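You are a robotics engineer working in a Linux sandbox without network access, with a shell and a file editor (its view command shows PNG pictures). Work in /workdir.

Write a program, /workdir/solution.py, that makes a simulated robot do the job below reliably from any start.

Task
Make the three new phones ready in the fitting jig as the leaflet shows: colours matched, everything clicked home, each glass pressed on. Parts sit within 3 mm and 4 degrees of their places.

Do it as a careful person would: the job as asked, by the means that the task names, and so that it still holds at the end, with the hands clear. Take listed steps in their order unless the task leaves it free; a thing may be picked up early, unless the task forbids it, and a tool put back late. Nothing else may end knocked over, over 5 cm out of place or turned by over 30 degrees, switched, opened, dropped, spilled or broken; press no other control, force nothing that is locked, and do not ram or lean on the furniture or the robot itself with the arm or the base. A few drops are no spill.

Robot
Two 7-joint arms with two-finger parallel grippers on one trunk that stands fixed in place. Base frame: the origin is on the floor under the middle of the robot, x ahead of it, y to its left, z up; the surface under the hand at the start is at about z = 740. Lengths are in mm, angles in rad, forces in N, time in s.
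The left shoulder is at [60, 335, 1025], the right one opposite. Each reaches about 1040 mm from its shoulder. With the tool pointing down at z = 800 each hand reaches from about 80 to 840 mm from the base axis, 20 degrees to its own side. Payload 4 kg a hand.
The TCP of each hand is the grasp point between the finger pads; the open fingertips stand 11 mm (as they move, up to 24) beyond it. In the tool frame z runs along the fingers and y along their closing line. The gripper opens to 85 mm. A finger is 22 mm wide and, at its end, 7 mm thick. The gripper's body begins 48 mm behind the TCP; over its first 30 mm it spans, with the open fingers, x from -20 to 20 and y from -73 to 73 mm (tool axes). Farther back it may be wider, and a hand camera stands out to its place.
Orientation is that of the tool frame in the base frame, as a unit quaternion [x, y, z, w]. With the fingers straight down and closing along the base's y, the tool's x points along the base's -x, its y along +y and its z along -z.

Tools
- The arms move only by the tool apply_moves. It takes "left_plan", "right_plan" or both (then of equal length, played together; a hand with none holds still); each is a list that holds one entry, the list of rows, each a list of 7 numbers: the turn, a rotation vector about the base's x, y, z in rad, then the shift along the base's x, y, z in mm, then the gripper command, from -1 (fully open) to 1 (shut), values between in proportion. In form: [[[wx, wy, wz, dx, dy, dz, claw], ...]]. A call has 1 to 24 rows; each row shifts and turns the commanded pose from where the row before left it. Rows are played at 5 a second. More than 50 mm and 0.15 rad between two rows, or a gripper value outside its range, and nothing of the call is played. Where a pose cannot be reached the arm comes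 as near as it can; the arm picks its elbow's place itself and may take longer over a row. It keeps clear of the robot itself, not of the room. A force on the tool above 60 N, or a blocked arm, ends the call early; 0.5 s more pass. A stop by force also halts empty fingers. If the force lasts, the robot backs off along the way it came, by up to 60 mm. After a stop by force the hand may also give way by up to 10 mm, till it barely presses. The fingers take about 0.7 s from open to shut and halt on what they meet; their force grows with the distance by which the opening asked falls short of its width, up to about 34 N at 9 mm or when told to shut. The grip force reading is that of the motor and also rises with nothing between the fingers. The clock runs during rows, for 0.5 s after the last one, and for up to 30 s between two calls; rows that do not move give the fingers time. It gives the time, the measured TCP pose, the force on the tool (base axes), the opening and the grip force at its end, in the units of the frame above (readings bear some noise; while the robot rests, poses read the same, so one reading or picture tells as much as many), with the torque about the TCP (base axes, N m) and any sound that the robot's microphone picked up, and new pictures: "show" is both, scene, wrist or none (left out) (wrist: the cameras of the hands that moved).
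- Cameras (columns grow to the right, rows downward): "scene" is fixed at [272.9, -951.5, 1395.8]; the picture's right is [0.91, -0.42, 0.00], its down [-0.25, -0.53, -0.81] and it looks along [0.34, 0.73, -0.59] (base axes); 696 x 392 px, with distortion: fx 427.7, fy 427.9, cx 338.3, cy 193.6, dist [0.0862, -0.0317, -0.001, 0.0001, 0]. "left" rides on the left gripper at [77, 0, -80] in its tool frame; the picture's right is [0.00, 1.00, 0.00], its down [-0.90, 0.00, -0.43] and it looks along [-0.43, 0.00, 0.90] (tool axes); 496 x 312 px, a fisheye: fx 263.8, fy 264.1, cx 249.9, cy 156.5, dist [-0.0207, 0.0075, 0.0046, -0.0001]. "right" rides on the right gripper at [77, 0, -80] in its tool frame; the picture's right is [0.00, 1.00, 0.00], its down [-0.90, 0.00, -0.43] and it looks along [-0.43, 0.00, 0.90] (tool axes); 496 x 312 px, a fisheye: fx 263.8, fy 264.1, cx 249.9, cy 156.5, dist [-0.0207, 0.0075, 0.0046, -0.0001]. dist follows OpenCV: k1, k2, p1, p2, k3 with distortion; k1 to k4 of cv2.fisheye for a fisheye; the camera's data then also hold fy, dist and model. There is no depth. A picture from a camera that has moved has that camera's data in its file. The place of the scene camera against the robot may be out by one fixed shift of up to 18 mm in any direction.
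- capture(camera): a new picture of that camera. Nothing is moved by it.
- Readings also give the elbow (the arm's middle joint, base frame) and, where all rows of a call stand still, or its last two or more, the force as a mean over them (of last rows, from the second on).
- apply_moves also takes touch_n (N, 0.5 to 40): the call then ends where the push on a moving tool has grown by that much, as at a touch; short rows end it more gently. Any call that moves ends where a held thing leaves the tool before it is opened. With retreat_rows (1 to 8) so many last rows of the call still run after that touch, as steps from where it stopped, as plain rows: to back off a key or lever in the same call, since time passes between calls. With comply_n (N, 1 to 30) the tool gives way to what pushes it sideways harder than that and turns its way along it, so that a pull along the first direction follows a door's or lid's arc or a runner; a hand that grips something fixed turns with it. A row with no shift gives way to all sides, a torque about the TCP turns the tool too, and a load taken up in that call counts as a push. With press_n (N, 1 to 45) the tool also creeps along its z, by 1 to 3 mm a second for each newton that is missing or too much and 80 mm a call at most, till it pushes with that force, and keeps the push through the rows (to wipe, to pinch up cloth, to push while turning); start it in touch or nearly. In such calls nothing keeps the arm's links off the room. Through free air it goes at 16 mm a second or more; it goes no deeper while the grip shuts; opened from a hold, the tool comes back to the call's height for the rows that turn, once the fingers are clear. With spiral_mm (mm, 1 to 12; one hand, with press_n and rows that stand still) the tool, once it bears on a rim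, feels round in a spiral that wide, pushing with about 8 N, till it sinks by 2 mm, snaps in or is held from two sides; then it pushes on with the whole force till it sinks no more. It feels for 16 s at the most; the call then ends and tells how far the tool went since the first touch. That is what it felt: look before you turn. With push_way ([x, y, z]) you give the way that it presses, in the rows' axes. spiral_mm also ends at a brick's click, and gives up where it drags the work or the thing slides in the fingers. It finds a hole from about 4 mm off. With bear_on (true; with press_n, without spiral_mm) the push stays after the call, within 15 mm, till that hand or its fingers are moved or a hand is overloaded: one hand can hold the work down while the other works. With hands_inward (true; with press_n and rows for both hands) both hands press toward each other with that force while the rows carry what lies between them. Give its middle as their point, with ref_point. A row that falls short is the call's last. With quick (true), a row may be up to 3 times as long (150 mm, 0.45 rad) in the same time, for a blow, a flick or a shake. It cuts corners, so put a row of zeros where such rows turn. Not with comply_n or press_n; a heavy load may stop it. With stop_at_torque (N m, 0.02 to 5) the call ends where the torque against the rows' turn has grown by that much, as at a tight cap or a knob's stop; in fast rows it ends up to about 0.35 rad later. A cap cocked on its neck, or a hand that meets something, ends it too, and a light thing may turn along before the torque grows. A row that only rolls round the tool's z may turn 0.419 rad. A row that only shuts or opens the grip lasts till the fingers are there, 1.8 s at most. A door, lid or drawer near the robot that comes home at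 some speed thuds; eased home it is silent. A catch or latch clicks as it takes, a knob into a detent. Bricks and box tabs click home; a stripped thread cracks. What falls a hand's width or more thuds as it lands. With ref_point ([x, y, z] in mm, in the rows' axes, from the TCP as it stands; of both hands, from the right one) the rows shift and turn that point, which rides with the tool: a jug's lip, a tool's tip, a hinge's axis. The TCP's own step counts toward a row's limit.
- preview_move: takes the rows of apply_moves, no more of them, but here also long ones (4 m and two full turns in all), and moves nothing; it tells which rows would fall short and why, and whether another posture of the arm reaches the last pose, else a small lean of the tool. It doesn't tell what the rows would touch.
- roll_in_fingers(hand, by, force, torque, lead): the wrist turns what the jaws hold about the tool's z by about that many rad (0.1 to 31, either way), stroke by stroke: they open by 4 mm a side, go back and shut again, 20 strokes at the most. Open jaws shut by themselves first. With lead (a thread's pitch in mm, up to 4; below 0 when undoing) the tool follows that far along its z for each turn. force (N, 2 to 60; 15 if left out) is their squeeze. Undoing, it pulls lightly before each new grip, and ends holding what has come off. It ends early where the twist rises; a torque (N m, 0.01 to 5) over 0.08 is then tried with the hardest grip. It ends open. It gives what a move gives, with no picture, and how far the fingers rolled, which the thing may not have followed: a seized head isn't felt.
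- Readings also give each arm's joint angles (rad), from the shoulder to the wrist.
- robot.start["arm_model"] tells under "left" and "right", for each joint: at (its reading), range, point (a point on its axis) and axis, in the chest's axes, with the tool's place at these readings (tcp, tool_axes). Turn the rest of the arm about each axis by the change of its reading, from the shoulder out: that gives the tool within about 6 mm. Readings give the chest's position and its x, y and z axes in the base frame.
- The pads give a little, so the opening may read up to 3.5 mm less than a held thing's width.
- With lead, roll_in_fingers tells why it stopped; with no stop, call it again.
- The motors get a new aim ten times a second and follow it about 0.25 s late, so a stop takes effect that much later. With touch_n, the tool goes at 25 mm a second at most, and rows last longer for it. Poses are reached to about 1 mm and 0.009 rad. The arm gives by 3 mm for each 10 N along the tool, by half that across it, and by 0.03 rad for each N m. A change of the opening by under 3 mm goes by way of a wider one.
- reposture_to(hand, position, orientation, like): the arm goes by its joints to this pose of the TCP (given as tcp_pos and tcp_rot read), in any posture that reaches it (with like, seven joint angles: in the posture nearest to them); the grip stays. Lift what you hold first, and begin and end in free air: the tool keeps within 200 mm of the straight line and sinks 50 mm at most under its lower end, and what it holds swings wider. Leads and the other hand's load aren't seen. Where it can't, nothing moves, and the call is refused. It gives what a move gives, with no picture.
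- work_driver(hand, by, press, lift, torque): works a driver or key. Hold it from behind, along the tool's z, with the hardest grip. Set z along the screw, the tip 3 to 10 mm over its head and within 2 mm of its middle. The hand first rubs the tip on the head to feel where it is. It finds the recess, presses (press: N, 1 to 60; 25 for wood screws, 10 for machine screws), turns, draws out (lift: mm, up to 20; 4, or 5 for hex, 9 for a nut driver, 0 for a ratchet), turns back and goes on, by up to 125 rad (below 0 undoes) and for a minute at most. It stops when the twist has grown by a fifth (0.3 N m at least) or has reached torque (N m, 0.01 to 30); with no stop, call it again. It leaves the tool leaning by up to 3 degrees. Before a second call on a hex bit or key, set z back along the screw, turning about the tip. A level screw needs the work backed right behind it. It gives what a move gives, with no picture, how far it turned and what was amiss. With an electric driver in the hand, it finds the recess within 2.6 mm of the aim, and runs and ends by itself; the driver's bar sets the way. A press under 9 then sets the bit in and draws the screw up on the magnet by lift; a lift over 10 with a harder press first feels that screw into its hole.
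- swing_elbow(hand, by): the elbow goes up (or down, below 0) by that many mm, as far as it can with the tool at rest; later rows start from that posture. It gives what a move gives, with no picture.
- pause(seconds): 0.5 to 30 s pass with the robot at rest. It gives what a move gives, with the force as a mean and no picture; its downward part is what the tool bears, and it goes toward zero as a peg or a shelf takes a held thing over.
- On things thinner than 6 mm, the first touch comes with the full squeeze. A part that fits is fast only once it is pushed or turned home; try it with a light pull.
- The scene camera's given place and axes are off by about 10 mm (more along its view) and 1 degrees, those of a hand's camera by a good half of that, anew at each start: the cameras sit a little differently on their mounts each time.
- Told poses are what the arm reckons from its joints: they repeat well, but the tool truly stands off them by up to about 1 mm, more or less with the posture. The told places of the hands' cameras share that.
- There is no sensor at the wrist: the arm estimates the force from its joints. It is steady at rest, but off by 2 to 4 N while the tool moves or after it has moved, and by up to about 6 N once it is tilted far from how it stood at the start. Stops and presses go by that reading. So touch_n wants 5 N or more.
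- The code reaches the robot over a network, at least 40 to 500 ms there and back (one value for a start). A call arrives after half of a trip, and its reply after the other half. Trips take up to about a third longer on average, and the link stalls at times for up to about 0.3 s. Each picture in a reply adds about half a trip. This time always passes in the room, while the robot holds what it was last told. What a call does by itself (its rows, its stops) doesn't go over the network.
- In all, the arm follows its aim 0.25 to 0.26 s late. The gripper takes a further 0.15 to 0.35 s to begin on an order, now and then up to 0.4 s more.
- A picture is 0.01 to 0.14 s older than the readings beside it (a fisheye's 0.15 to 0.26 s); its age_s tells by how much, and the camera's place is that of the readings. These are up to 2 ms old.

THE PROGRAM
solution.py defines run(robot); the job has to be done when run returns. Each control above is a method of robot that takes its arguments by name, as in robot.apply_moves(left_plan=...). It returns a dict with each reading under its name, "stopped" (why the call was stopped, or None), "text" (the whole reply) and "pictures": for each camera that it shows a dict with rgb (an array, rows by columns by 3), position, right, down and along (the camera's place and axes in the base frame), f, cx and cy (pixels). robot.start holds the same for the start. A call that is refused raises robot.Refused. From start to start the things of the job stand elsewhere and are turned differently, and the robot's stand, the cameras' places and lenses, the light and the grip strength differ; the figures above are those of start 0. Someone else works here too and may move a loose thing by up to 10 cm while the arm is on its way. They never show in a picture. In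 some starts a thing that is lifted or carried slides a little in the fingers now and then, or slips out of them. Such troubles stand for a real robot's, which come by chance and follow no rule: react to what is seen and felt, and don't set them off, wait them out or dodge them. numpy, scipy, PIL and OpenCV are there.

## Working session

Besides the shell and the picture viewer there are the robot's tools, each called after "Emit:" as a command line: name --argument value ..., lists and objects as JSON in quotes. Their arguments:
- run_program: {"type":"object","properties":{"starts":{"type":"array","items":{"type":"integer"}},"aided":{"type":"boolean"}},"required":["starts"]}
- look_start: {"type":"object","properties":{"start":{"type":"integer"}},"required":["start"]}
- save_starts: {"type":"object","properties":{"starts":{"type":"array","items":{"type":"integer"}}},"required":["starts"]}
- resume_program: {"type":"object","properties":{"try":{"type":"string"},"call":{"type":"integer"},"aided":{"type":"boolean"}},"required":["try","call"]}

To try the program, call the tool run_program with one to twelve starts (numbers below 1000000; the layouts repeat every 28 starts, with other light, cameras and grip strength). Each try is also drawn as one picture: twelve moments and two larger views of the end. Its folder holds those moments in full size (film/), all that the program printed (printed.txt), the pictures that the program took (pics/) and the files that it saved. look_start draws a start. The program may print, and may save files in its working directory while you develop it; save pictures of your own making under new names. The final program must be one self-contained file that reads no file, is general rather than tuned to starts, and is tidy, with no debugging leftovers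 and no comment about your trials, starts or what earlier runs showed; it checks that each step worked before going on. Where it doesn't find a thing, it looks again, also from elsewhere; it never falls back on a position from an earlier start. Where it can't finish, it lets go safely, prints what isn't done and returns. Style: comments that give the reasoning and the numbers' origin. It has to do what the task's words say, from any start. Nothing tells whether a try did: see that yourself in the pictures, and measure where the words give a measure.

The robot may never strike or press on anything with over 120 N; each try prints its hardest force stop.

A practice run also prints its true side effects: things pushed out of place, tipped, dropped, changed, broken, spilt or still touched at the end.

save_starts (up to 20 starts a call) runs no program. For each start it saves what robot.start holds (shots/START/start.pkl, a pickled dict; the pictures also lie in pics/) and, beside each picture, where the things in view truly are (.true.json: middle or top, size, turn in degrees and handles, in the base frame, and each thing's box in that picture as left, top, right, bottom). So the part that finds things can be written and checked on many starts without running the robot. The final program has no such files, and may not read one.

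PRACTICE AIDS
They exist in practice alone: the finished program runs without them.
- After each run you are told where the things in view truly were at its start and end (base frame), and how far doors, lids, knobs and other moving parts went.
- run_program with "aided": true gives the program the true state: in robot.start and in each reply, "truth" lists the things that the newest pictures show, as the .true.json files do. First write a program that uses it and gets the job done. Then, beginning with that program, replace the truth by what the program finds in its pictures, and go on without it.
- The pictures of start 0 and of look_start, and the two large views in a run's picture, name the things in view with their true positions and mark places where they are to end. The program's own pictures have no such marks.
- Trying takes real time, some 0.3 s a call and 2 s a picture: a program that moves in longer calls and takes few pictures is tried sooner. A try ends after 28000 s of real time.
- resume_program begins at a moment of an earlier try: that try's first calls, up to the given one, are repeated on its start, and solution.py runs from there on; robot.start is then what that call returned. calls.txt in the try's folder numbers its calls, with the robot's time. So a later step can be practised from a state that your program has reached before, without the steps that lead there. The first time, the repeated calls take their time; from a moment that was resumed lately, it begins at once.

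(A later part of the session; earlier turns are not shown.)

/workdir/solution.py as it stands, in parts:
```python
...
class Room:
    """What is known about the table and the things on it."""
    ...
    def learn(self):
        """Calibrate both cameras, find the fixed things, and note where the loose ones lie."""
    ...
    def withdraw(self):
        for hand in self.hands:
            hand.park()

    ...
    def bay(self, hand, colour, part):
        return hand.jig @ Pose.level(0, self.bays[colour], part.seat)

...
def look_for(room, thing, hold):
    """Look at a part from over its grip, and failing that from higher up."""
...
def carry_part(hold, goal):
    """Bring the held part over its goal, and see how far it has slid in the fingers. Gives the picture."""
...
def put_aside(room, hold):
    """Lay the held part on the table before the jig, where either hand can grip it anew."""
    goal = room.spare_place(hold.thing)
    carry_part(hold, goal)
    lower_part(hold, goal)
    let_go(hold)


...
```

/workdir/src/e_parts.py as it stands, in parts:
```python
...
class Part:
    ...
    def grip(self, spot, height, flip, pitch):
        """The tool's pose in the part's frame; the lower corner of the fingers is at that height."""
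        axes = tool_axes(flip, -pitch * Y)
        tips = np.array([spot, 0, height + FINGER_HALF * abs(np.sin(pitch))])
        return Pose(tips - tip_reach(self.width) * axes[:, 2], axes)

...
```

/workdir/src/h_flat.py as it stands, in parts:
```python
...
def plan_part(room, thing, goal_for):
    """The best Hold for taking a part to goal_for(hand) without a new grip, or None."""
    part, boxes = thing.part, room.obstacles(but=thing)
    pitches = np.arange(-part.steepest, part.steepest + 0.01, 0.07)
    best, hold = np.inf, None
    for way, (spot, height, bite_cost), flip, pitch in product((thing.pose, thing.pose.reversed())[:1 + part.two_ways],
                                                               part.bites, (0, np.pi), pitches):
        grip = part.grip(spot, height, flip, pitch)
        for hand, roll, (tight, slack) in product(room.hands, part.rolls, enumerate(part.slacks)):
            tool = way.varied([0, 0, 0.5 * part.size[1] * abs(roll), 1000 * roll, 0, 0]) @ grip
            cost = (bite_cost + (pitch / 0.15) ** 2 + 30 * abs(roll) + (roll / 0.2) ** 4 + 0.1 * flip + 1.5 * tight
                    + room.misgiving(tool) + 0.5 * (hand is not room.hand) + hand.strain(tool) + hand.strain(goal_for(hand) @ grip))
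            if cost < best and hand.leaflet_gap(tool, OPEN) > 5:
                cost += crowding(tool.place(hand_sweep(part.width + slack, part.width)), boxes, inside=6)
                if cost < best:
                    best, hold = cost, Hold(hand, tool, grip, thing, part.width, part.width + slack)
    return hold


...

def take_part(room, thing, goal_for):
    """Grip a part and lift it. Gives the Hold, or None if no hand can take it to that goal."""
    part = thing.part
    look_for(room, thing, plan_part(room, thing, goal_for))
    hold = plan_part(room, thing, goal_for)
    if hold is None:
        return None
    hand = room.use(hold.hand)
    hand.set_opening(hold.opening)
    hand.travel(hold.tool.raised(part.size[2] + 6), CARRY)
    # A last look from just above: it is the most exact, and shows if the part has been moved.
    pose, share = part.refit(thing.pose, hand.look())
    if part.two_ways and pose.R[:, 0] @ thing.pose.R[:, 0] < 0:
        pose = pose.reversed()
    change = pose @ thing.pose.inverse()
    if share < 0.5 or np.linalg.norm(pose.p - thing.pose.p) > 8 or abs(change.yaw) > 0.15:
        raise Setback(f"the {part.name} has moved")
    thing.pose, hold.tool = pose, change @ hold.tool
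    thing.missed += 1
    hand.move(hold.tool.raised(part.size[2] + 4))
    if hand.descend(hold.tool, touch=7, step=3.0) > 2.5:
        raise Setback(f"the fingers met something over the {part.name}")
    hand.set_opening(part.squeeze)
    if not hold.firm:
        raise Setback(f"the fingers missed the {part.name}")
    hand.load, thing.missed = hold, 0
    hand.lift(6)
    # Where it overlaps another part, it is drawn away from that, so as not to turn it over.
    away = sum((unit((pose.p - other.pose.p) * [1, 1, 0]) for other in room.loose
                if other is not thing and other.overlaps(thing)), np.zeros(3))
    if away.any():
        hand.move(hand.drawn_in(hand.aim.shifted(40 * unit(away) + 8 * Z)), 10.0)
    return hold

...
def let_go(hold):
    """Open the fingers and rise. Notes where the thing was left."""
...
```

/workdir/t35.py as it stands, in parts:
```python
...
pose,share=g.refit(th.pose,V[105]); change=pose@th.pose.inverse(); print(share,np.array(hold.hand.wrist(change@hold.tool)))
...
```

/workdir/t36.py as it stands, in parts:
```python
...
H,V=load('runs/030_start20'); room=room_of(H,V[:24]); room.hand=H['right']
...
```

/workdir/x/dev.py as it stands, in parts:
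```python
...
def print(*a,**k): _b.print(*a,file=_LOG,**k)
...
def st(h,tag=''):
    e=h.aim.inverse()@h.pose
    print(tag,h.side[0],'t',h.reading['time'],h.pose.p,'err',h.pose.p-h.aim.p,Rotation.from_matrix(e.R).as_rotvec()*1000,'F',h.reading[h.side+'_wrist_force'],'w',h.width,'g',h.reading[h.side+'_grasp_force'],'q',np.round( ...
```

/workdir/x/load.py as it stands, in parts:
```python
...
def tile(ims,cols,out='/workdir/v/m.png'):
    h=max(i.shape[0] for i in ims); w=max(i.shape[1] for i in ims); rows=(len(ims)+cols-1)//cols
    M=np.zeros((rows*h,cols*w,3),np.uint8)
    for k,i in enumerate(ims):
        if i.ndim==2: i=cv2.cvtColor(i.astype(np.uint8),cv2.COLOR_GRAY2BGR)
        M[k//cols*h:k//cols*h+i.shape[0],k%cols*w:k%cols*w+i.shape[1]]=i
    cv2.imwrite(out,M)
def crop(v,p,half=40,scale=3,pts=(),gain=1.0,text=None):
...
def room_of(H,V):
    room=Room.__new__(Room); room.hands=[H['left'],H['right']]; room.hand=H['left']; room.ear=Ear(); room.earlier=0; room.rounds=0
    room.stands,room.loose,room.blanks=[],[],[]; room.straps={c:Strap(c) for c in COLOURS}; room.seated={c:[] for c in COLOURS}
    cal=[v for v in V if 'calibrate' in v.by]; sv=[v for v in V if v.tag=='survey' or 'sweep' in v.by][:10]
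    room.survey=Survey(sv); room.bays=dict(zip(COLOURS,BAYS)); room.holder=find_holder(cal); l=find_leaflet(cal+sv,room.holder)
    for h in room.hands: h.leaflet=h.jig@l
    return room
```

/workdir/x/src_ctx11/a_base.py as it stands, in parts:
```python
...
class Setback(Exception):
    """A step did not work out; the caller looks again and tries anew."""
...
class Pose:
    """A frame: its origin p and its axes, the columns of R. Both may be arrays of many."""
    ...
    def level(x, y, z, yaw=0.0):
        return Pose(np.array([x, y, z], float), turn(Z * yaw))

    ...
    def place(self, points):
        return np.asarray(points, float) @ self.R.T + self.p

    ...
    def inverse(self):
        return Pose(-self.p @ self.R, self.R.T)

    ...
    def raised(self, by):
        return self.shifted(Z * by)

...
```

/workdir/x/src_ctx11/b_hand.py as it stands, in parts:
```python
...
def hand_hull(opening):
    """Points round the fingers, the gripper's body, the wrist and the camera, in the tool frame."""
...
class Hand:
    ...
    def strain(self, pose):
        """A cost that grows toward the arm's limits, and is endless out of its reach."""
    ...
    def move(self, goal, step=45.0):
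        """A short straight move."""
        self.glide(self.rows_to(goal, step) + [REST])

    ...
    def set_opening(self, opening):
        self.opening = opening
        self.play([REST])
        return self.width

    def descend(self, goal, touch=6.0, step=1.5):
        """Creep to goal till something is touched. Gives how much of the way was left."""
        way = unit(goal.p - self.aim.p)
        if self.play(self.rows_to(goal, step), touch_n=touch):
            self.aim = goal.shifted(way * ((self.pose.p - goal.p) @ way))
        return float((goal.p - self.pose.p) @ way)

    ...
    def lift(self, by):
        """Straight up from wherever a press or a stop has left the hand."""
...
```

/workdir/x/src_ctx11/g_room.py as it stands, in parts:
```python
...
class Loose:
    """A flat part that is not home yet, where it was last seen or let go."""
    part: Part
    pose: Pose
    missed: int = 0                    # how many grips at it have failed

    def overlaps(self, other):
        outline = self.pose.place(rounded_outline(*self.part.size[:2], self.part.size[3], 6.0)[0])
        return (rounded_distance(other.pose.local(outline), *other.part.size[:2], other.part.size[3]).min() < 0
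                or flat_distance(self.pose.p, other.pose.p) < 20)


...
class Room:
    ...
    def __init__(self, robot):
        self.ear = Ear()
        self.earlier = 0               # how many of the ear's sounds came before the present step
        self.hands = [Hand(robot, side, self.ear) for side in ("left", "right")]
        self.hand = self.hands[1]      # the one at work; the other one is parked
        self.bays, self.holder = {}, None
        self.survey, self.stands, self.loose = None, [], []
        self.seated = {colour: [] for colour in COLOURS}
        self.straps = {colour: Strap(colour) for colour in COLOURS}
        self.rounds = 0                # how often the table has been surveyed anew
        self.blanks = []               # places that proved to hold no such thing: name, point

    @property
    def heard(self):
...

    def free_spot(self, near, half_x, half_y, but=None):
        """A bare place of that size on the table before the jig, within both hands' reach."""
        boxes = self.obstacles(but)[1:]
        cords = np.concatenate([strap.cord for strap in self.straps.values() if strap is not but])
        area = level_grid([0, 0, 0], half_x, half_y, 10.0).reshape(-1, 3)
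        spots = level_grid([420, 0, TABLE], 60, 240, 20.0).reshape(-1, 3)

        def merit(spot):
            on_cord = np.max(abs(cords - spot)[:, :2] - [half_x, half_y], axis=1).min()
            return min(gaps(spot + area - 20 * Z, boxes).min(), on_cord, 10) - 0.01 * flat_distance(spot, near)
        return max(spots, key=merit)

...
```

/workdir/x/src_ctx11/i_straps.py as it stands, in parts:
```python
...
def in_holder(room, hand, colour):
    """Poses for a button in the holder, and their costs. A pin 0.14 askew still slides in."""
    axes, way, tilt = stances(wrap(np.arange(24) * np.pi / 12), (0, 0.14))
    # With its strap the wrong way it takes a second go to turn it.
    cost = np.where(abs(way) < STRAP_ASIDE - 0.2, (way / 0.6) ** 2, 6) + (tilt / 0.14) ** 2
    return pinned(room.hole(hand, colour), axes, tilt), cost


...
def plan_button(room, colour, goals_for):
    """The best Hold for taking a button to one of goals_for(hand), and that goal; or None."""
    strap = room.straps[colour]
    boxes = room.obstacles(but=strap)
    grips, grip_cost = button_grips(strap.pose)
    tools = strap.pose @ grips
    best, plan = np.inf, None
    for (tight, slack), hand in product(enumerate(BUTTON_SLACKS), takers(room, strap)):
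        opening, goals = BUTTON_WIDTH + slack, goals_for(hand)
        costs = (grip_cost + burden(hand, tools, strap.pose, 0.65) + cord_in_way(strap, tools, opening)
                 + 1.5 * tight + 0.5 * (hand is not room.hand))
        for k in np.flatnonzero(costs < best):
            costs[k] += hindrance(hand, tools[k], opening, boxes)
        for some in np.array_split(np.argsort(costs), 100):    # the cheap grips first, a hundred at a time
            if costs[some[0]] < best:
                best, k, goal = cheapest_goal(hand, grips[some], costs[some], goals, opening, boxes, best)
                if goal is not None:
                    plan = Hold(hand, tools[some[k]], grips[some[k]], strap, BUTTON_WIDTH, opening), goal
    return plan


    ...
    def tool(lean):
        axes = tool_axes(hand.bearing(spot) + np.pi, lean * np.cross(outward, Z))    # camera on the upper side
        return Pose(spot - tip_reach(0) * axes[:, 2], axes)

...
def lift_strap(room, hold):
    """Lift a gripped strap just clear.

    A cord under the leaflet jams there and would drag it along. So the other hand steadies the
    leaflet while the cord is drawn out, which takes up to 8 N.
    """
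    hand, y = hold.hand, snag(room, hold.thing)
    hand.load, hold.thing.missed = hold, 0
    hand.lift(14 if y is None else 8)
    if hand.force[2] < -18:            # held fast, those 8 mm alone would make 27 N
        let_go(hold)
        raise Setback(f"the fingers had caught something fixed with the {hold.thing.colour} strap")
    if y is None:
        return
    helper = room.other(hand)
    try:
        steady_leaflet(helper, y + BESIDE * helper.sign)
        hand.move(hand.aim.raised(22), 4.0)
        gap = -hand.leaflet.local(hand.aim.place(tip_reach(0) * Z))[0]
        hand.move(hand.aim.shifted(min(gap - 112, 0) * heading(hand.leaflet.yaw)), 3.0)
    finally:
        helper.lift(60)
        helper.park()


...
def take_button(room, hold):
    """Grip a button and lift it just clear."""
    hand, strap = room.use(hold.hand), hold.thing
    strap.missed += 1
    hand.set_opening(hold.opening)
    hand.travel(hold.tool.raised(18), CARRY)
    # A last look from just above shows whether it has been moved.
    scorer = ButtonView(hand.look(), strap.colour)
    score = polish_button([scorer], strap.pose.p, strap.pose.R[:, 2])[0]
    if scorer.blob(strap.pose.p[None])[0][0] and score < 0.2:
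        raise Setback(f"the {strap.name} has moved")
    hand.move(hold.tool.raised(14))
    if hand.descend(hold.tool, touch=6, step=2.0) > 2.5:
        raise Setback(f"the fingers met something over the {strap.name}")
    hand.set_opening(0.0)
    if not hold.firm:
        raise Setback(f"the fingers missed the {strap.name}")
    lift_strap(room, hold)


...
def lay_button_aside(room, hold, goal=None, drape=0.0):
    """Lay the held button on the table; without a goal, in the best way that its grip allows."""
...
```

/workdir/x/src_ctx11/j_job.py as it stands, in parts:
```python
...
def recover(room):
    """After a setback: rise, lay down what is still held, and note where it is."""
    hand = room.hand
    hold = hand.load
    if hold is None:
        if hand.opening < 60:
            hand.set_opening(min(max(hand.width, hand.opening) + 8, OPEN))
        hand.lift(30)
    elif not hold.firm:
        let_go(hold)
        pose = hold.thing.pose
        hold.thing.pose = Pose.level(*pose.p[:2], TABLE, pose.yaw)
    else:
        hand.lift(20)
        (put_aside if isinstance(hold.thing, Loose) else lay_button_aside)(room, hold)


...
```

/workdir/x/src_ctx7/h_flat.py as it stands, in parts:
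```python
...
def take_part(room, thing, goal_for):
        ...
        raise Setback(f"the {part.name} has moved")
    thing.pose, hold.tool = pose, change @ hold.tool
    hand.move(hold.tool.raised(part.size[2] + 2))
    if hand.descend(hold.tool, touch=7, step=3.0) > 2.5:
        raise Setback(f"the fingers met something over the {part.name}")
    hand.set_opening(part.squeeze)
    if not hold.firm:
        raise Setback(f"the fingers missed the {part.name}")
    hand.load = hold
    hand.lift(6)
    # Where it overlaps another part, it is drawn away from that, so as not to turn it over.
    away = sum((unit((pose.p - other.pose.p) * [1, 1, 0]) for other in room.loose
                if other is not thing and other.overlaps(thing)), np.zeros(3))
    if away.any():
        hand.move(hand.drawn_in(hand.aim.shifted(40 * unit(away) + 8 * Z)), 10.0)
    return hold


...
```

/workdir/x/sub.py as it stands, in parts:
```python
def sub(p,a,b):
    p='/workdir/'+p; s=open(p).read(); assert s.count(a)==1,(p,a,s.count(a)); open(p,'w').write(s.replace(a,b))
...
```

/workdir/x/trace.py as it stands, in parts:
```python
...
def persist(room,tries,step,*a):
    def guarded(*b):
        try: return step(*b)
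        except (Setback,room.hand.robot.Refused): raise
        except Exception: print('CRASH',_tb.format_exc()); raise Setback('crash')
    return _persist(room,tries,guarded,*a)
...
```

```bash
cd /workdir && python3 - <<'EOF'
exec(open('x/sub.py').read())
E,H,I,J,G='src/e_parts.py','src/h_flat.py','src/i_straps.py','src/j_job.py','src/g_room.py'
sub(H,"""                    + room.misgiving(tool) + 0.5 * (hand is not room.hand) + hand.strain(tool) + hand.strain(goal_for(hand) @ grip))
""","""                    + 0.5 * (hand is not room.hand) + room.misgiving(tool)
                    + hand.strain(tool) + hand.strain(goal_for(hand) @ grip))
""")
sub(G,"""        self.blanks = []               # places that proved to hold no such thing: name, point
""","""        self.blanks = []               # places that proved to hold no such thing: name, point
        self.failed = []               # the tool's poses at the grips that have failed
""")
sub(G,"""    def free_spot(self, near""","""    def misgiving(self, tools):
        \"\"\"A cost for each failed grip that these poses of the tool resemble: something unseen may be in the way.\"\"\"
        return sum(3.0 * (np.linalg.norm(tools.p - tool.p, axis=-1) < 8)
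                   * (tools.R[..., 2] @ tool.R[:, 2] > np.cos(0.15))
                   * (abs(tools.R[..., 1] @ tool.R[:, 1]) > np.cos(0.3)) for tool in self.failed)

    def free_spot(self, near""")
sub(G,"""    missed: int = 0                    # how many grips at it have failed

""","""    missed: int = 0                    # how many grips at it have failed in a row

    @property
    def name(self):
        return self.part.name

""")
sub(H,"""def take_part(room, thing, goal_for):""","""def grasp(room, hold, height, touch, step, squeeze):
    \"\"\"Creep down on a thing from that height, and shut the fingers on it. A grip that fails is noted.\"\"\"
    hand, thing = hold.hand, hold.thing
    room.failed.append(hold.tool)
    hand.move(hold.tool.raised(height))
    if hand.descend(hold.tool, touch, step) > 2.5:
        raise Setback(f"the fingers met something over the {thing.name}")
    hand.set_opening(squeeze)
    if not hold.firm:
        raise Setback(f"the fingers missed the {thing.name}")
    room.failed.pop()


def take_part(room, thing, goal_for):""")
sub(H,"""    thing.pose, hold.tool = pose, change @ hold.tool
    thing.missed += 1
    hand.move(hold.tool.raised(part.size[2] + 4))
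    if hand.descend(hold.tool, touch=7, step=3.0) > 2.5:
        raise Setback(f"the fingers met something over the {part.name}")
    hand.set_opening(part.squeeze)
    if not hold.firm:
        raise Setback(f"the fingers missed the {part.name}")
""","""    if hand.strain(change @ hold.tool) == np.inf:      # at the end of its reach the hand cannot follow a tilt
        change = Pose.level(*pose.p, pose.yaw) @ Pose.level(*thing.pose.p, thing.pose.yaw).inverse()
    thing.pose, hold.tool = pose, change @ hold.tool
    thing.missed += 1
    grasp(room, hold, part.size[2] + 4, touch=7, step=3.0, squeeze=part.squeeze)
""")
sub(I,"""    hand.move(hold.tool.raised(14))
    if hand.descend(hold.tool, touch=6, step=2.0) > 2.5:
        raise Setback(f"the fingers met something over the {strap.name}")
    hand.set_opening(0.0)
    if not hold.firm:
        raise Setback(f"the fingers missed the {strap.name}")
    lift_strap(room, hold)
""","""    grasp(room, hold, 14, touch=6, step=2.0, squeeze=0.0)
    lift_strap(room, hold)
""")
sub(I,"""                 + 1.5 * tight + 0.5 * (hand is not room.hand))
        for k in""","""                 + room.misgiving(tools) + 1.5 * tight + 0.5 * (hand is not room.hand))
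        for k in""")
EOF
sed -i 's/room.stands,room.loose,room.blanks=\[\],\[\],\[\];/room.stands,room.loose,room.blanks,room.failed=[],[],[],[];/' x/load.py
cat >> t36.py <<'EOF'
for k in range(3):
    room.failed.append(hold.tool)
    hold,goal=plan_button(room,'blue',lambda h:in_holder(room,h,'blue')); print(hold.tool.p,hold.tool.R[:,2],hold.tool.R[:,1],hold.opening,hold.grip.p)
    tips=hold.tool.place(hand_hull(hold.opening)[:56]); print(tips[:,2].min())
    if k==0: tile([crop(V[n],P.p,100,1.9,[(tips,(0,255,255))],text=str(n)) for n in (31,32,33,34)],4)
EOF
time python3 t35.py; python3 t36.py; grep -v "stops so far" runs/030_start26/log.txt | head -70
```

```text
[array([ 846.52, -475.96,  740.  ]), array([ 754.28, -350.3 ,  744.64]), array([ 750.92, -269.65,  744.66])]
103 [ 842.34 -474.18  745.8 ] yaw 53.5 normal [ 0.13 -0.04  0.99] own [-0.04  0.13] (array([ 835.63, -475.43,  783.8 ]), array([ 0.29,  0.08, -0.95]), array([ 0.28, -0.3 , -0.91]), array([708.49,   1.07,   1.26,   0.17]))
104 [ 845.59 -476.39  740.  ] yaw 53.3 normal [ 0. -0.  1.] own [0. 0.] (array([ 838.02, -474.91,  774.65]), array([ 0.27, -0.03, -0.96]), array([ 0.14, -0.24, -0.96]), array([707.65,   1.04,  -2.  ,   0.03]))
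1.0169491525423728 [756.41   1.53  -2.     0.04]
105 [ 842.55 -473.47  746.53] yaw 54.1 normal [ 0.14 -0.05  0.99] own [-0.05  0.14] (array([ 835.51, -476.21,  784.91]), array([ 0.31,  0.14, -0.94]), array([ 0.34, -0.3 , -0.89]), array([707.12,   1.07,   1.34,   0.25]))
[[ 527.7  -517.13    0.01   55.     42.    744.  ]
 [ 497.7  -517.38    0.01    3.     42.    751.  ]
 [ 557.7  -516.88    0.01    3.     42.    751.  ]
 [ 526.02 -336.82    0.01   55.     42.    744.  ]
 [ 496.03 -337.14    0.01    3.     42.    751.  ]
 [ 556.02 -336.5     0.01    3.     42.    751.  ]
 [ 526.84 -427.02    0.01   55.     42.    744.  ]
 [ 496.84 -427.3     0.01    3.     42.    751.  ]
 [ 556.84 -426.73    0.01    3.     42.    751.  ]
 [ 712.73   95.93    0.     55.     42.    744.  ]
 [ 682.73   95.91    0.      3.     42.    751.  ]
 [ 742.73   95.94    0.      3.     42.    751.  ]
 [ 712.3   273.69    0.     55.     42.    744.  ]
 [ 682.3   273.63    0.      3.     42.    751.  ]
 [ 742.3   273.75    0.      3.     42.    751.  ]
 [ 712.57  184.43    0.     55.     42.    744.  ]
 [ 682.57  184.43    0.      3.     42.    751.  ]
 [ 742.57  184.43    0.      3.     42.    751.  ]
 [ 744.54 -303.95    1.89   64.     40.    745.24]
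 [ 691.4  -442.95    0.52   64.     40.    748.  ]]
[('glass', array([ 744.54, -303.95,  745.24]), 1.8904951322785766, 0.0), ('glass', array([ 758.88, -581.4 ,  740.  ]), -1.3941629695847852, 4.91693518186019e-06), ('glass', array([ 691.4 , -442.95,  748.  ]), 0.5196557770541377, 3.3978353016061765e-06)]
[ 657.92 -293.38  770.85] 28.0 [-7.58 -9.97 19.98]
740.2160470781845
[ 660.65 -293.97  772.52] [ 0.35  0.35 -0.87] [-0.02  0.93  0.37] 28.0 [ -9.52 -12.52  19.41]
740.632139640433
[ 648.13 -289.08  770.44] [ 0.24 -0.07 -0.97] [-0.53  0.82 -0.19] 21.0 [ 0.78 -5.71 25.12]
742.213854925718
[ 649.46 -293.26  770.01] [ 0.1   0.37 -0.92] [ 0.02 -0.93 -0.37] 21.0 [-3.49 -4.59 25.12]
740.3895736434667
   untangle left t 3.6 [-0.53, 0.83, -1.25, 1.32, 0.78, 1.51, 2.5] -> [-0.74, 0.44, -0.2, 1.46, 0.09, 1.25, 2.92] [ 449.9  600.2 1000.1]
   untangle right t 6.2 [-0.21, 0.56, -0.85, 1.45, 0.42, 1.32, 2.47] -> [-0.72, 0.44, -0.17, 1.45, 0.07, 1.26, 2.94] [ 450.2 -600.8  999.8]
== park green t=82.4 pic 24
   p24 button score 0.49 near [779.5 -95. ] [777.1 -96.4 749.2] y-53.2 t52.3
   plan right pick 14 put 51 goal [ 744.2 -148.2  757.9] y-14.9 t8.0
   took w14.0
      >> r t 151.6 [ 742.7 -159.4  788. ] ['TOUCH']
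      >> r t 157.8 [ 740.3 -157.4  787.8] ['TOUCH']
      >> r t 163.9 [ 741.4 -161.2  788.4] ['TOUCH']
      >> r t 171.3 [ 742.7 -159.5  783.3] ['TOUCH']
   hole at [1.5 0.1 4. ]
   release [ 745.6 -148.2  761.9] y-15.2 t8.2 F [0.6, 1.1, 2.6] w14.0->56.0 joints 0
   p28 button score 0.50 near [ 745.6 -148.2] [ 748.  -148.5  759.1] y-46.4 t25.4
   plan right pick 8 put 29 goal [ 744.2 -149.7  757. ] y0.0 t0.0
   took w14.0
   hole at [ 0.  -0.7  0. ]
   release [ 744.4 -150.6  757. ] y-0.1 t0.5 F [3.1, -1.0, 2.7] w14.0->56.0 joints 0
   p32 button score 0.64 near [ 744.4 -150.6] [ 744.1 -149.8  757.9] y-0.0 t5.2
== park pink t=224.6 pic 35
   p37 find True pink case [596.  158.8 740. ] y2.4 t0.0 
   p35 button score 0.59 near [523.  116.5] [521.  114.6 747.8] y-30.3 t92.6
   plan left pick 10 put 40 goal [440.   20.  751.1] y-180.0 t43.0
   took w14.0
   release [440.5  20.  751.4] y179.8 t43.2 F [-1.9, 1.2, 5.1] w14.0->28.0 joints 0
   p39 button score 0.58 near [440.5  20. ] [442.9  21.3 749.1] y157.4 t55.5
   plan left pick 33 put 22 goal [744.2  20.6 757. ] y0.0 t0.0
   took w14.5
   hole at [1.  0.3 0.8]
   release [745.2  20.9 757.8] y0.1 t0.1 F [1.7, -0.3, 3.6] w14.5->56.0 joints 0
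   p43 button score 0.63 near [745.2  20.9] [742.4  19.8 759. ] y45.2 t6.4
== park blue t=334.7 pic 46
   p46 button score 0.55 near [ 536.5 -224. ] [ 535.8 -224.3  749.5] y100.4 t50.3
   plan left pick 22 put 36 goal [744.2 -65.9 757.9] y90.0 t8.0
      >> l t 368.3 [ 528.4 -230.   785.8] ['heard: thud']
   took w2.8
Setback: the blue strap's button has slipped out.
   release [743.9 -65.1 755.7] y90.0 t7.9 F [0.1, -1.6, 0.7] w2.8->28.0 joints 0
== park blue t=382.8 pic 50
   p50 button score 0.49 near [743.9 -65.1] [769.4 -19.9 748.6] y103.8 t94.5
   p53 button score 0.45 near [769.4 -19.9] [769.  -19.6 747.6] y66.1 t89.7
   no plan
   cord plan right [780.3 -51.9 767.9] y180.0 t165.7
      >> r t 416.7 [780.4 -52.4 765. ] ['TOUCH']
      >> r t 429.6 [439.6 -60.3 777.1] ['TOUCH']
   release [439.4 -60.5 751.2] y0.8 t0.5 F [3.3, 2.7, 1.4] w2.3->26.0 joints 0
   p57 button score 0.51 near [439.4 -60.5] [448.7 -59.5 747.7] y161.1 t87.4
   plan right pick 5 put 40 goal [440.  -60.  751.1] y-0.0 t43.0
   took w14.0
   release [439.4 -59.7 750.9] y-0.0 t42.8 F [0.2, 0.8, 4.0] w14.0->28.0 joints 0
   p61 button score 0.50 near [439.4 -59.7] [436.2 -52.2 747.9] y5.8 t81.5
   plan right pick 7 put 33 goal [440.  -60.  751.1] y-22.9 t43.0
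   took w14.0
   release [440.3 -59.2 751.2] y-22.9 t42.8 F [1.2, 1.2, 2.3] w14.0->28.0 joints 0
   p65 button score 0.53 near [440.3 -59.2] [438.3 -53.7 747.2] y9.6 t82.6
   plan right pick 8 put 33 goal [440.  -60.  751.1] y168.9 t43.0
   took w13.6
      >> r t 556.0 [436.2 -59.3 778. ] ['TOUCH']
   release [440.4 -60.  753.7] y169.4 t43.3 F [2.1, -1.8, 0.3] w13.6->28.0 joints 0
   p69 button score 0.51 near [440.4 -60. ] [446.8 -61.4 747. ] y-166.5 t83.3
   plan right pick 31 put 15 goal [440.  -60.  751.1] y-11.1 t43.0
   took w14.0
   release [440.3 -59.8 752.1] y-10.8 t43.1 F [1.5, -0.1, 2.7] w13.6->21.0 joints 0
   p73 button score 0.55 near [440.3 -59.8] [439.2 -61.5 750.4] y170.8 t46.0
   plan right pick 23 put 16 goal [744.1 -66.3 757.9] y14.9 t8.0
   took w3.2
Setback: the blue strap's button has slipped out.
   release [744.2 -65.8 755.4] y14.8 t8.1 F [1.3, 0.3, -0.8] w3.2->28.0 joints 0
== park blue t=649.6 pic 77
   p77 button score 0.46 near [744.2 -65.8] [779.5 -71.6 749. ] y-60.8 t52.7
   no plan
real	0m6.757s
user	0m6.679s
sys	0m0.284s
```

View /workdir/v/m.png

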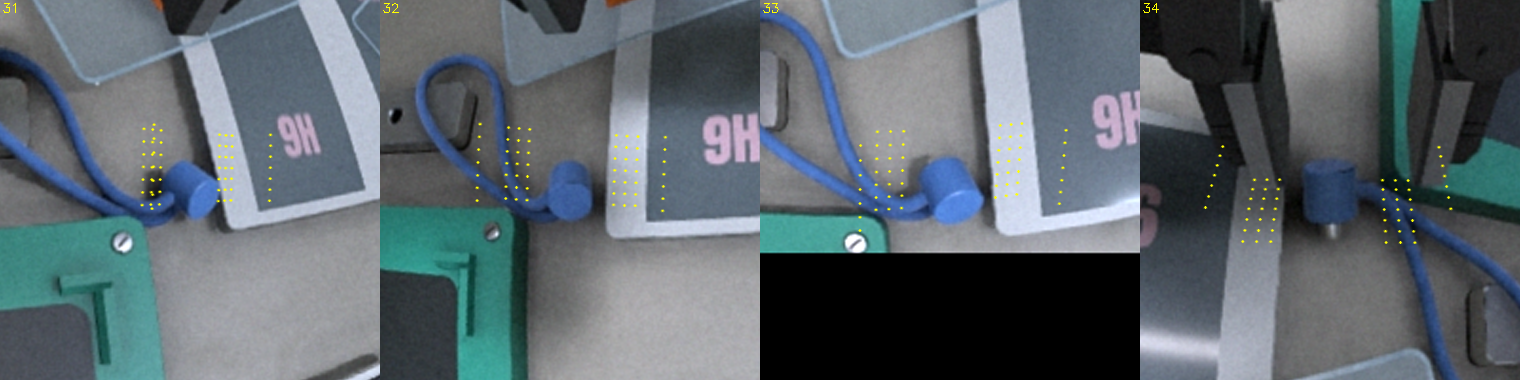

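```bash
cd /workdir && python3 - <<'EOF'
exec(open('x/sub.py').read())
E,H,I,J,G='src/e_parts.py','src/h_flat.py','src/i_straps.py','src/j_job.py','src/g_room.py'
sub(I,"""    hand.load, hold.thing.missed = hold, 0
    hand.lift(14 if y is None else 8)""","""    hand.load = hold
    hand.lift(14 if y is None else 8)""")
sub(I,"""    grasp(room, hold, 14, touch=6, step=2.0, squeeze=0.0)
    lift_strap(room, hold)
""","""    grasp(room, hold, 14, touch=6, step=2.0, squeeze=0.0)
    lift_strap(room, hold)
    if not hold.firm:
        let_go(hold)
        room.failed.append(hold.tool)
        raise Setback(f"the {strap.name} did not come up with the fingers")
    strap.missed = 0
""")
sub(I,"""    lift_strap(room, hold)
    lay_button_aside(room, hold, Pose(""","""    lift_strap(room, hold)
    strap.missed = 0
    lay_button_aside(room, hold, Pose(""")
sub(J,"""    hold = hand.load
    if hold is None:
""","""    hold = hand.load
    if hold and isinstance(hold.thing, Strap) and 1.5 < hand.width < 9:
        hold.width = hand.width        # the button has slipped out, but its 3 mm cord is still held
    if hold is None:
""")
EOF
cat x/dev.py; cat x/trace.py; cat build.py; ls x
```

```text
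import pickle, time as _t
np.set_printoptions(precision=1,suppress=True,linewidth=170)
import builtins as _b
_LOG=open('log.txt','w',buffering=1)
def print(*a,**k): _b.print(*a,file=_LOG,**k)
TAG=['']; NSHOT=[0]; TRUTH={}
_look=Hand.look
def _dev_look(self):
    r=self.ear.note(self.robot.capture(camera=self.side)); p=r['pictures'][self.side]
    v=View(p,self); v.truth=r.get('truth'); v.n=NSHOT[0]
    import sys as _s
    f=_s._getframe(1); names=[]
    while f and len(names)<4: names.append(f.f_code.co_name); f=f.f_back
    pickle.dump(dict(pic=p,side=self.side,truth=v.truth,tag=TAG[0],by=names,reading={k:x for k,x in self.reading.items() if k not in('pictures','text','arm_model')},
        mount=self.mount,white=self.white,jig=None if self.jig is None else (self.jig.p,self.jig.R)),open(f'p{NSHOT[0]:03d}.pkl','wb'))
    NSHOT[0]+=1
    return v
Hand.look=_dev_look
_play=Hand.play
_STD=('time','tcp_pos','tcp_rot','wrist_force','mean force','torque','gripper_width','grasp_force','joint angles','elbow','joints allow','chest ')
NCALL=[0]
def _dev_play(self,rows,**o):
    s=_play(self,rows,**o)
    ex=[x[:200] for x in self.reading['text'].split('\n') if x and not any(k in x.split(':')[0] for k in _STD)]
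    ex=[('TOUCH' if 'force on the tool changed' in e and 'touch_n' in o else e) for e in ex]
    if ex: print('      >>',self.side[0],'t',self.reading['time'],self.pose.p,ex)
    return s
Hand.play=_dev_play
def st(h,tag=''):
    e=h.aim.inverse()@h.pose
    print(tag,h.side[0],'t',h.reading['time'],h.pose.p,'err',h.pose.p-h.aim.p,Rotation.from_matrix(e.R).as_rotvec()*1000,'F',h.reading[h.side+'_wrist_force'],'w',h.width,'g',h.reading[h.side+'_grasp_force'],'q',np.round(h.reading[h.side+'_joint angles'],1),'yaw %.2f'%h.yaw)
import functools as _f, traceback as _tb
LAST={'truth':[]}
_l2=Hand.look
def _look2(self):
    v=_l2(self); LAST['truth']=v.truth or []; LAST['n']=v.n; return v
Hand.look=_look2
_N={'phone':'compact phone','bumper':'front bumper','glass':'screen glass'}
def _tr(name,p):
    n=_N.get(name,'strap button' if 'strap' in name else 'compact case')
    T=[t for t in LAST['truth'] if t['name']==n]
    if not T: return ''
    t=min(T,key=lambda t:np.linalg.norm(np.array(t['centre'])-p))
    return f"| true-est {np.array(t['centre'])-p} yaw {t['yaw']+90:.0f} tilt {t['tilt']}"
def _ps(p): return f"{p.p} y{np.degrees(p.yaw):.1f} t{np.degrees(p.tilt):.1f}"
def _thing(t):
    if isinstance(t,Loose): return f"{t.part.name} {_ps(t.pose)} "+_tr(t.part.name,t.pose.place([7.5*isinstance(t.part,Case),0,t.part.size[2]/2]))
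    return f"{t.colour} {_ps(t.pose)} "+_tr('strap',t.pose.place([0,0,-3]))
def _lean(p): return int(np.degrees(angle_between(p.R[:,2],-Z)))
def _wrap(name,after=None,before=None):
    f=globals()[name]
    @_f.wraps(f)
    def g(*a,**k):
        if before: print(before(*a,**k))
        r=f(*a,**k)
        if after:
            s=after(r,*a,**k)
            if s: print('  ',s)
        return r
    globals()[name]=g
_wrap('fit_part',before=lambda room,part,c:f"== {part.name} -> {c} t={room.hand.reading['time']} pic {NSHOT[0]}")
_wrap('park_strap',before=lambda room,c:f"== park {c} t={room.hand.reading['time']} pic {NSHOT[0]}")
_wrap('pin_strap',before=lambda room,c:f"== pin {c} t={room.hand.reading['time']} pic {NSHOT[0]}")
_wrap('find_again',lambda r,room,t,v:f"p{v.n} find {r} {_thing(t)}")
_wrap('look_aside',lambda r,t,v:f"stereo {_thing(t)}")
_wrap('steady_leaflet',lambda r,h,y:f"steady {h.side} {h.pose.p} F {h.reading[h.side+'_wrist_force']}")
_wrap('take_part',lambda h,room,t,g:h and f"took {h.hand.side} w{h.hand.width} pitch {_lean(h.grip)} tool yaw {np.degrees(h.hand.yaw):.0f} {_thing(t)}")
_wrap('find_button',lambda r,V,c,near,*a:f"p{V[0].n} button score {r[1]:.2f} near {near[:2]} "+('' if r[0] is None else _ps(r[0])+_tr('strap',r[0].place([0,0,-3]))))
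_wrap('plan_button',lambda r,room,c,g:'no plan' if r is None else f"plan {r[0].hand.side} pick {_lean(r[0].tool)} put {_lean(r[1]@r[0].grip)} goal {_ps(r[1])}")
_wrap('plan_cord',lambda h,room,s:'no cord plan' if h is None else f"cord plan {h.hand.side} {_ps(h.tool)}")
_wrap('take_button',lambda r,room,h:f"took w{h.hand.width}")
_wrap('lower_part',lambda tool,h,goal:f"touch err {h.hand.pose.p-tool.p} rot {Rotation.from_matrix(h.hand.pose.R@tool.R.T).as_rotvec()*1000} F {h.hand.reading[h.hand.side+'_wrist_force']}")
_wrap('let_go',before=lambda h:f"   release {_ps(h.hand.pose@h.grip.inverse())} F {h.hand.reading[h.hand.side+'_wrist_force']} w{h.hand.width}->{h.opening} joints {h.hand.ear.joints}")
_wrap('misfit',lambda r,t,g,v:f"p{v.n} misfit {r:.1f} goal {_ps(g)} {_thing(t)}")
_wrap('push_on',lambda r,room,p,o,f,**k:f"pushed {p(room.hand)} joints {room.ear.joints}")
_wrap('find_hole',lambda r,room,h,g,hops:f"hole at {h.hand.pose.p-(g@h.grip).p}")
_press=Hand.press
def _press2(self,f,rows=5,**o):
    p=self.pose.p; _press(self,f,rows,**o); print('      press',f,o,'moved',self.pose.p-p,'F',self.reading[self.side+'_wrist_force'])
Hand.press=_press2
_ih=Part.in_hand
def _in_hand(self,e,v):
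    p=_ih(self,e,v)
    if p is None: print(f'   p{v.n} in hand None')
    else:
        d=e.inverse()@p; print(f'   p{v.n} in hand',d.p,Rotation.from_matrix(d.R).as_rotvec()*1000,_tr(self.name,p.place([7.5*isinstance(self,Case),0,self.size[2]/2])))
    return p
Part.in_hand=_in_hand
_persist=persist
def persist(room,tries,step,*a):
    def guarded(*b):
        try: return step(*b)
        except (Setback,room.hand.robot.Refused): raise
        except Exception: print('CRASH',_tb.format_exc()); raise Setback('crash')
    return _persist(room,tries,guarded,*a)
_run=run
_T0=_t.time()
def run(robot):
    try: _run(robot)
    except Cap: print('CAPPED')
    except BaseException: print(_tb.format_exc()); raise
    print('END t',robot.pause(seconds=0.5)['time'],'pics',NSHOT[0],'wall',int(_t.time()-_T0),'cpu',int(_t.process_time()))
class Cap(BaseException): pass
CAP=[2700]
_p3=Hand.play
def _play3(self,rows,**o):
    if self.reading['time']>CAP[0]: raise Cap()
    return _p3(self,rows,**o)
Hand.play=_play3
_ut=Hand.untangle
def _ut2(self):
    q=np.round(self.joints,2); _ut(self); print('   untangle',self.side,'t',self.reading['time'],list(map(float,q)),'->',list(map(float,np.round(self.joints,2))),self.pose.p)
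Hand.untangle=_ut2
import sys,glob
files=sorted(glob.glob('/workdir/src/[a-z]_*.py'))+sys.argv[1:]
open('/workdir/solution.py','w').write('\n\n\n'.join(open(f).read().strip('\n') for f in files)+'\n')
btn
btn.pkl
btnreg.sh
btnstat.py
collect.py
dev.py
exp_glass.py
exp_holder.py
exp_rel.py
exp_short.py
exp_snag.py
exp_stage.py
exp_tug.py
jumps.py
load.py
mkbtn.py
mock.py
mode.py
ov.sh
pics.py
putstat.py
src_ctx10
src_ctx11
src_ctx7
src_ctx8
src_ctx9
st.py
state.py
sub.py
takestat.py
tr.py
trace.py
zoom.py
```

```bash
cd /workdir && cat x/exp_glass.py; cat > x/exp_far.py <<'EOF'
def _job(robot):
    room=Room(robot); room.learn()
    def step(room):
        thing=max([t for t in room.loose if isinstance(t.part,Glass)],key=lambda t:t.pose.p[0])
        hold=take_part(room,thing,lambda hand: room.bay(hand,'green',thing.part))
        print('hold',hold and (hold.tool.p,hold.tool.R[:,2],hold.grip.R[:,2]))
        if hold is None: raise Setback('none')
        goal=room.bay(hold.hand,'green',thing.part)
        carry_part(hold,goal); st(hold.hand,'over bay')
        put_aside(room,hold)
        look_for(room,thing,None)
    persist(room,3,step)
    room.withdraw()
_run=_job
EOF
python3 build.py x/dev.py x/trace.py x/exp_far.py; python3 -c "import ast;ast.parse(open('solution.py').read())"
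```

```text
def _F(h): return np.array(h.reading[h.side+'_wrist_force'])
def _truth(h,c):
    v=h.look()
    print('      truth p%d'%v.n,' | '.join(f"{t['name'].split()[-1]} {[int(x) for x in t['centre']]} y{t['yaw']:.0f} t{t['tilt']} z{t.get('foot_top_z')}" for t in v.truth or [] if flat_distance(t['centre'],c)<45))
    return v
def tug(h,tag):
    z0=h.pose.p[2]; out=[]
    for k in range(12):
        h.play([[0,0,0,0,0,0.8],REST])
        out.append(f"{h.pose.p[2]-z0:.1f}:{_F(h)[2]:.1f}")
        if h.pose.p[2]>z0+4: break
    print('   tug',tag,' '.join(out)); h.resync()
def kpress(h,force,k,rows=8,**o):
    way=unit(-Z-k*heading(h.bearing(h.pose.p))); p0=h.pose.p; f0=_F(h)
    h.play([REST]*rows,press_n=force,push_way=[float(x) for x in way],**o)
    out=heading(h.bearing(h.pose.p)); side=np.cross(Z,out); F=_F(h)-0*f0; d=h.pose.p-p0
    print(f'   press {h.side} {force} k{k} {o} dist {flat_distance(h.pose.p,h.shoulder):.0f} F out {F@out:.1f} side {F@side:.1f} z {F[2]:.1f} (before {f0}) moved out {d@out:.1f} side {d@side:.1f} z {d[2]:.1f}',h.heard)
    return way
def unpress(h,way,force):
    h.play([[0,0,0,*(-way*0.6*force/3)]]*3+[REST]); print('      after unload',_F(h)); h.lift(10)
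def run(robot):
    room=Room(robot)
    for h in room.hands:
        s=STATE[h.side]; h.mount=np.array(s['mount']); h.white=np.array(s['white']); h.jig=Pose(*map(np.array,s['jig']))
    room.bays=dict(zip(COLOURS,BAYS))
    hand=room.hands[1]; hand.opening=0.0; part=Glass(); goal=room.bay(hand,'blue',part)
    grip=part.grip(0,0,0)
    v=_truth(hand,goal.p)
    pose=part.in_hand(hand.pose@grip.inverse(),v); grip2=pose.inverse()@hand.pose
    b,share=fit_edges(Bumper(),room.bay(hand,'blue',Bumper()),[v],LEVEL); print('bumper',_ps(b),share,'nominal',_ps(goal))
    goal=Pose.level(*b.p[:2],goal.p[2],b.yaw); tool=goal@grip2
    hand.home_in(tool.raised(8)); hand.descend(tool.raised(-2),touch=5,step=1.2); print('touch',hand.pose.p-tool.p)
    hand.set_opening(24); hand.lift(45); _truth(hand,goal.p)
    def at(p,o): return Pose(p+tip_reach(o)*Z,tool_axes(0.0))
    for f,k,xs in ((12,0.16,(0,)),(25,0.16,(0,)),(40,0.16,(0,)),(25,0.16,(-38,38))):
        for x in xs:
            t=at(goal.place([x,0,0.7]),24); hand.set_opening(24); hand.move(t.raised(25)); hand.move(t.raised(6)); hand.descend(t.raised(-2)); hand.listen()
            way=kpress(hand,f,k,rows=15); unpress(hand,way,f); hand.lift(35); _truth(hand,goal.p)
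        t=goal@grip; hand.move(t.raised(25)); hand.home_in(t); hand.set_opening(0); tug(hand,f); _truth(hand,goal.p)
        hand.descend(t.raised(-2),touch=5,step=1.2); hand.set_opening(24); hand.lift(45)
    # drift calibration on the jig's bare plate
    for hand in room.hands[::-1]:
        room.use(hand); hand.set_opening(0)
        for x,y in ((-77,0),(77,-50*hand.sign),(77,145*hand.sign)):
            t=Pose(hand.jig.place([x,y,0])+tip_reach(0)*Z,tool_axes(hand.easy_yaw(hand.jig.place([x,y,0])))); 
            if hand.strain(t)==np.inf: print('skip'); continue
            hand.travel(t.raised(6),CARRY)
            for k,o in ((0,{}),(0.15,{}),(0.3,{}),(0,{'comply_n':2})):
                hand.move(t.raised(4)); hand.descend(t.raised(-3))
                try: way=kpress(hand,20,k,**o)
                except robot.Refused as e: print('refused',e); way=-Z
                unpress(hand,way,20)
            hand.lift(40)
    print('END')
```

Emit:
run_program --starts '[22]' --aided true

```text
start 22: the program ran to its end; ended at 207 s after 82 calls; force stops 0; side effects: none; picture: runs/031_start22/film.png
truly, at the start (base frame, mm): compact case middle [584.0, 153.0, 743.0], turned -92.0 degrees; screen glass middle [749.0, -269.0, 757.0], turned -88.0 degrees; compact case middle [551.0, 336.0, 743.0], turned -76.0 degrees; screen glass middle [752.0, -349.0, 757.0], turned -88.0 degrees; compact case middle [604.0, 235.0, 743.0], turned -90.0 degrees; screen glass middle [844.0, -476.0, 753.0], turned -36.0 degrees; compact phone middle [771.0, 320.0, 755.0], turned -93.0 degrees; front bumper middle [495.0, -279.0, 754.0], turned -78.0 degrees; strap button middle [591.0, 106.0, 750.0], turned 125.0 degrees; compact phone middle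 [766.0, 232.0, 755.0], turned -93.0 degrees; front bumper middle [513.0, -367.0, 754.0], turned -78.0 degrees; strap button middle [740.0, -190.0, 754.0], turned 52.0 degrees; compact phone middle [760.0, 145.0, 755.0], turned -93.0 degrees; front bumper middle [531.0, -455.0, 754.0], turned -78.0 degrees; strap button middle [665.0, 291.0, 750.0], turned 169.0 degrees; hand strap middle [677.0, 246.0, 748.0]
truly, at the end (base frame, mm): compact case middle [584.0, 153.0, 743.0], turned -92.0 degrees; screen glass middle [749.0, -269.0, 757.0], turned -88.0 degrees; compact case middle [551.0, 336.0, 743.0], turned -76.0 degrees; screen glass middle [752.0, -349.0, 757.0], turned -88.0 degrees; compact case middle [604.0, 235.0, 743.0], turned -90.0 degrees; screen glass middle [439.0, 0.0, 749.0], turned -90.0 degrees; compact phone middle [771.0, 320.0, 755.0], turned -93.0 degrees; front bumper middle [495.0, -279.0, 754.0], turned -78.0 degrees; strap button middle [591.0, 106.0, 750.0], turned 125.0 degrees; compact phone middle [766.0, 232.0, 755.0], turned -93.0 degrees; front bumper middle [513.0, -367.0, 754.0], turned -78.0 degrees; strap button middle [740.0, -190.0, 754.0], turned 52.0 degrees; compact phone middle [760.0, 145.0, 755.0], turned -93.0 degrees; front bumper middle [531.0, -455.0, 754.0], turned -78.0 degrees; strap button middle [665.0, 291.0, 750.0], turned 169.0 degrees; bumper rest middle [513.0, -367.0, 745.0], turned -78.0 degrees
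```

```bash
cd /workdir && grep -v "stops so far" runs/031_start22/log.txt
```

```text
   untangle left t 17.4 [0.52, 0.5, 0.84, 1.5, -0.38, 1.31, -2.79] -> [-0.74, 0.44, -0.2, 1.45, 0.09, 1.26, 2.92] [450.2 599.5 999.6]
   untangle right t 20.1 [-0.09, 0.34, -0.77, 1.44, 0.24, 1.46, 2.47] -> [-0.74, 0.44, -0.2, 1.45, 0.09, 1.26, 2.93] [ 449.6 -600.4 1000.1]
   p24 find True glass [ 841.6 -475.2  744.1] y53.9 t7.4 | true-est [ 1.5  0.1 -0.5] yaw 54 tilt 9
   took right w2.4 pitch 12 tool yaw -306 glass [ 841.7 -475.4  744.4] y53.0 t7.9 | true-est [ 1.1  0.1 -0.8] yaw 54 tilt 9
hold (array([ 834.8, -477.1,  781.8]), array([ 0.3,  0.1, -1. ]), array([ 0.2,  0. , -1. ]))
   p26 in hand [ 1.4 -0.1 -8.9] [ 0.1 10.4  0.6] | true-est [ 0.3 -0.2  0.1] yaw 0 tilt 1
over bay r t 183.4 [ 616.2 -162.7  855.1] err [0. 0. 0.] [0. 0. 0.] F [0.4, 1.2, -0.3] w 1.9 g 27.3 q [ 0.2  0.7 -0.3  1.5  0.4  0.8  2.5] yaw 0.00
   p27 in hand [ 1.  0. -0.] [ 0.  -0.  -0.5] | true-est [-0.  -0.1  0.4] yaw 0 tilt 0
      >> r t 193.4 [431.9  -0.2 778.3] ['TOUCH']
   touch err [-0.4 -0.2 -0.3] rot [ 2.3 -8.2 -1.6] F [0.2, 0.6, 0.9]
   release [439.9  -0.1 739.8] y-0.1 t0.5 F [0.2, 0.6, 0.9] w1.9->30.0 joints 0
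   p28 find True glass [438.7  -0.  740. ] y0.1 t0.0 | true-est [ 0.3  0.  -0.5] yaw 0 tilt 0
END t 207.2 pics 29 wall 380 cpu 32
```

```bash
cd /workdir && python3 build.py x/dev.py x/trace.py; python3 -c "import ast;ast.parse(open('solution.py').read())"; awk 'length>120{print FILENAME": "FNR}' src/*.py
```

```text
(no output)
```

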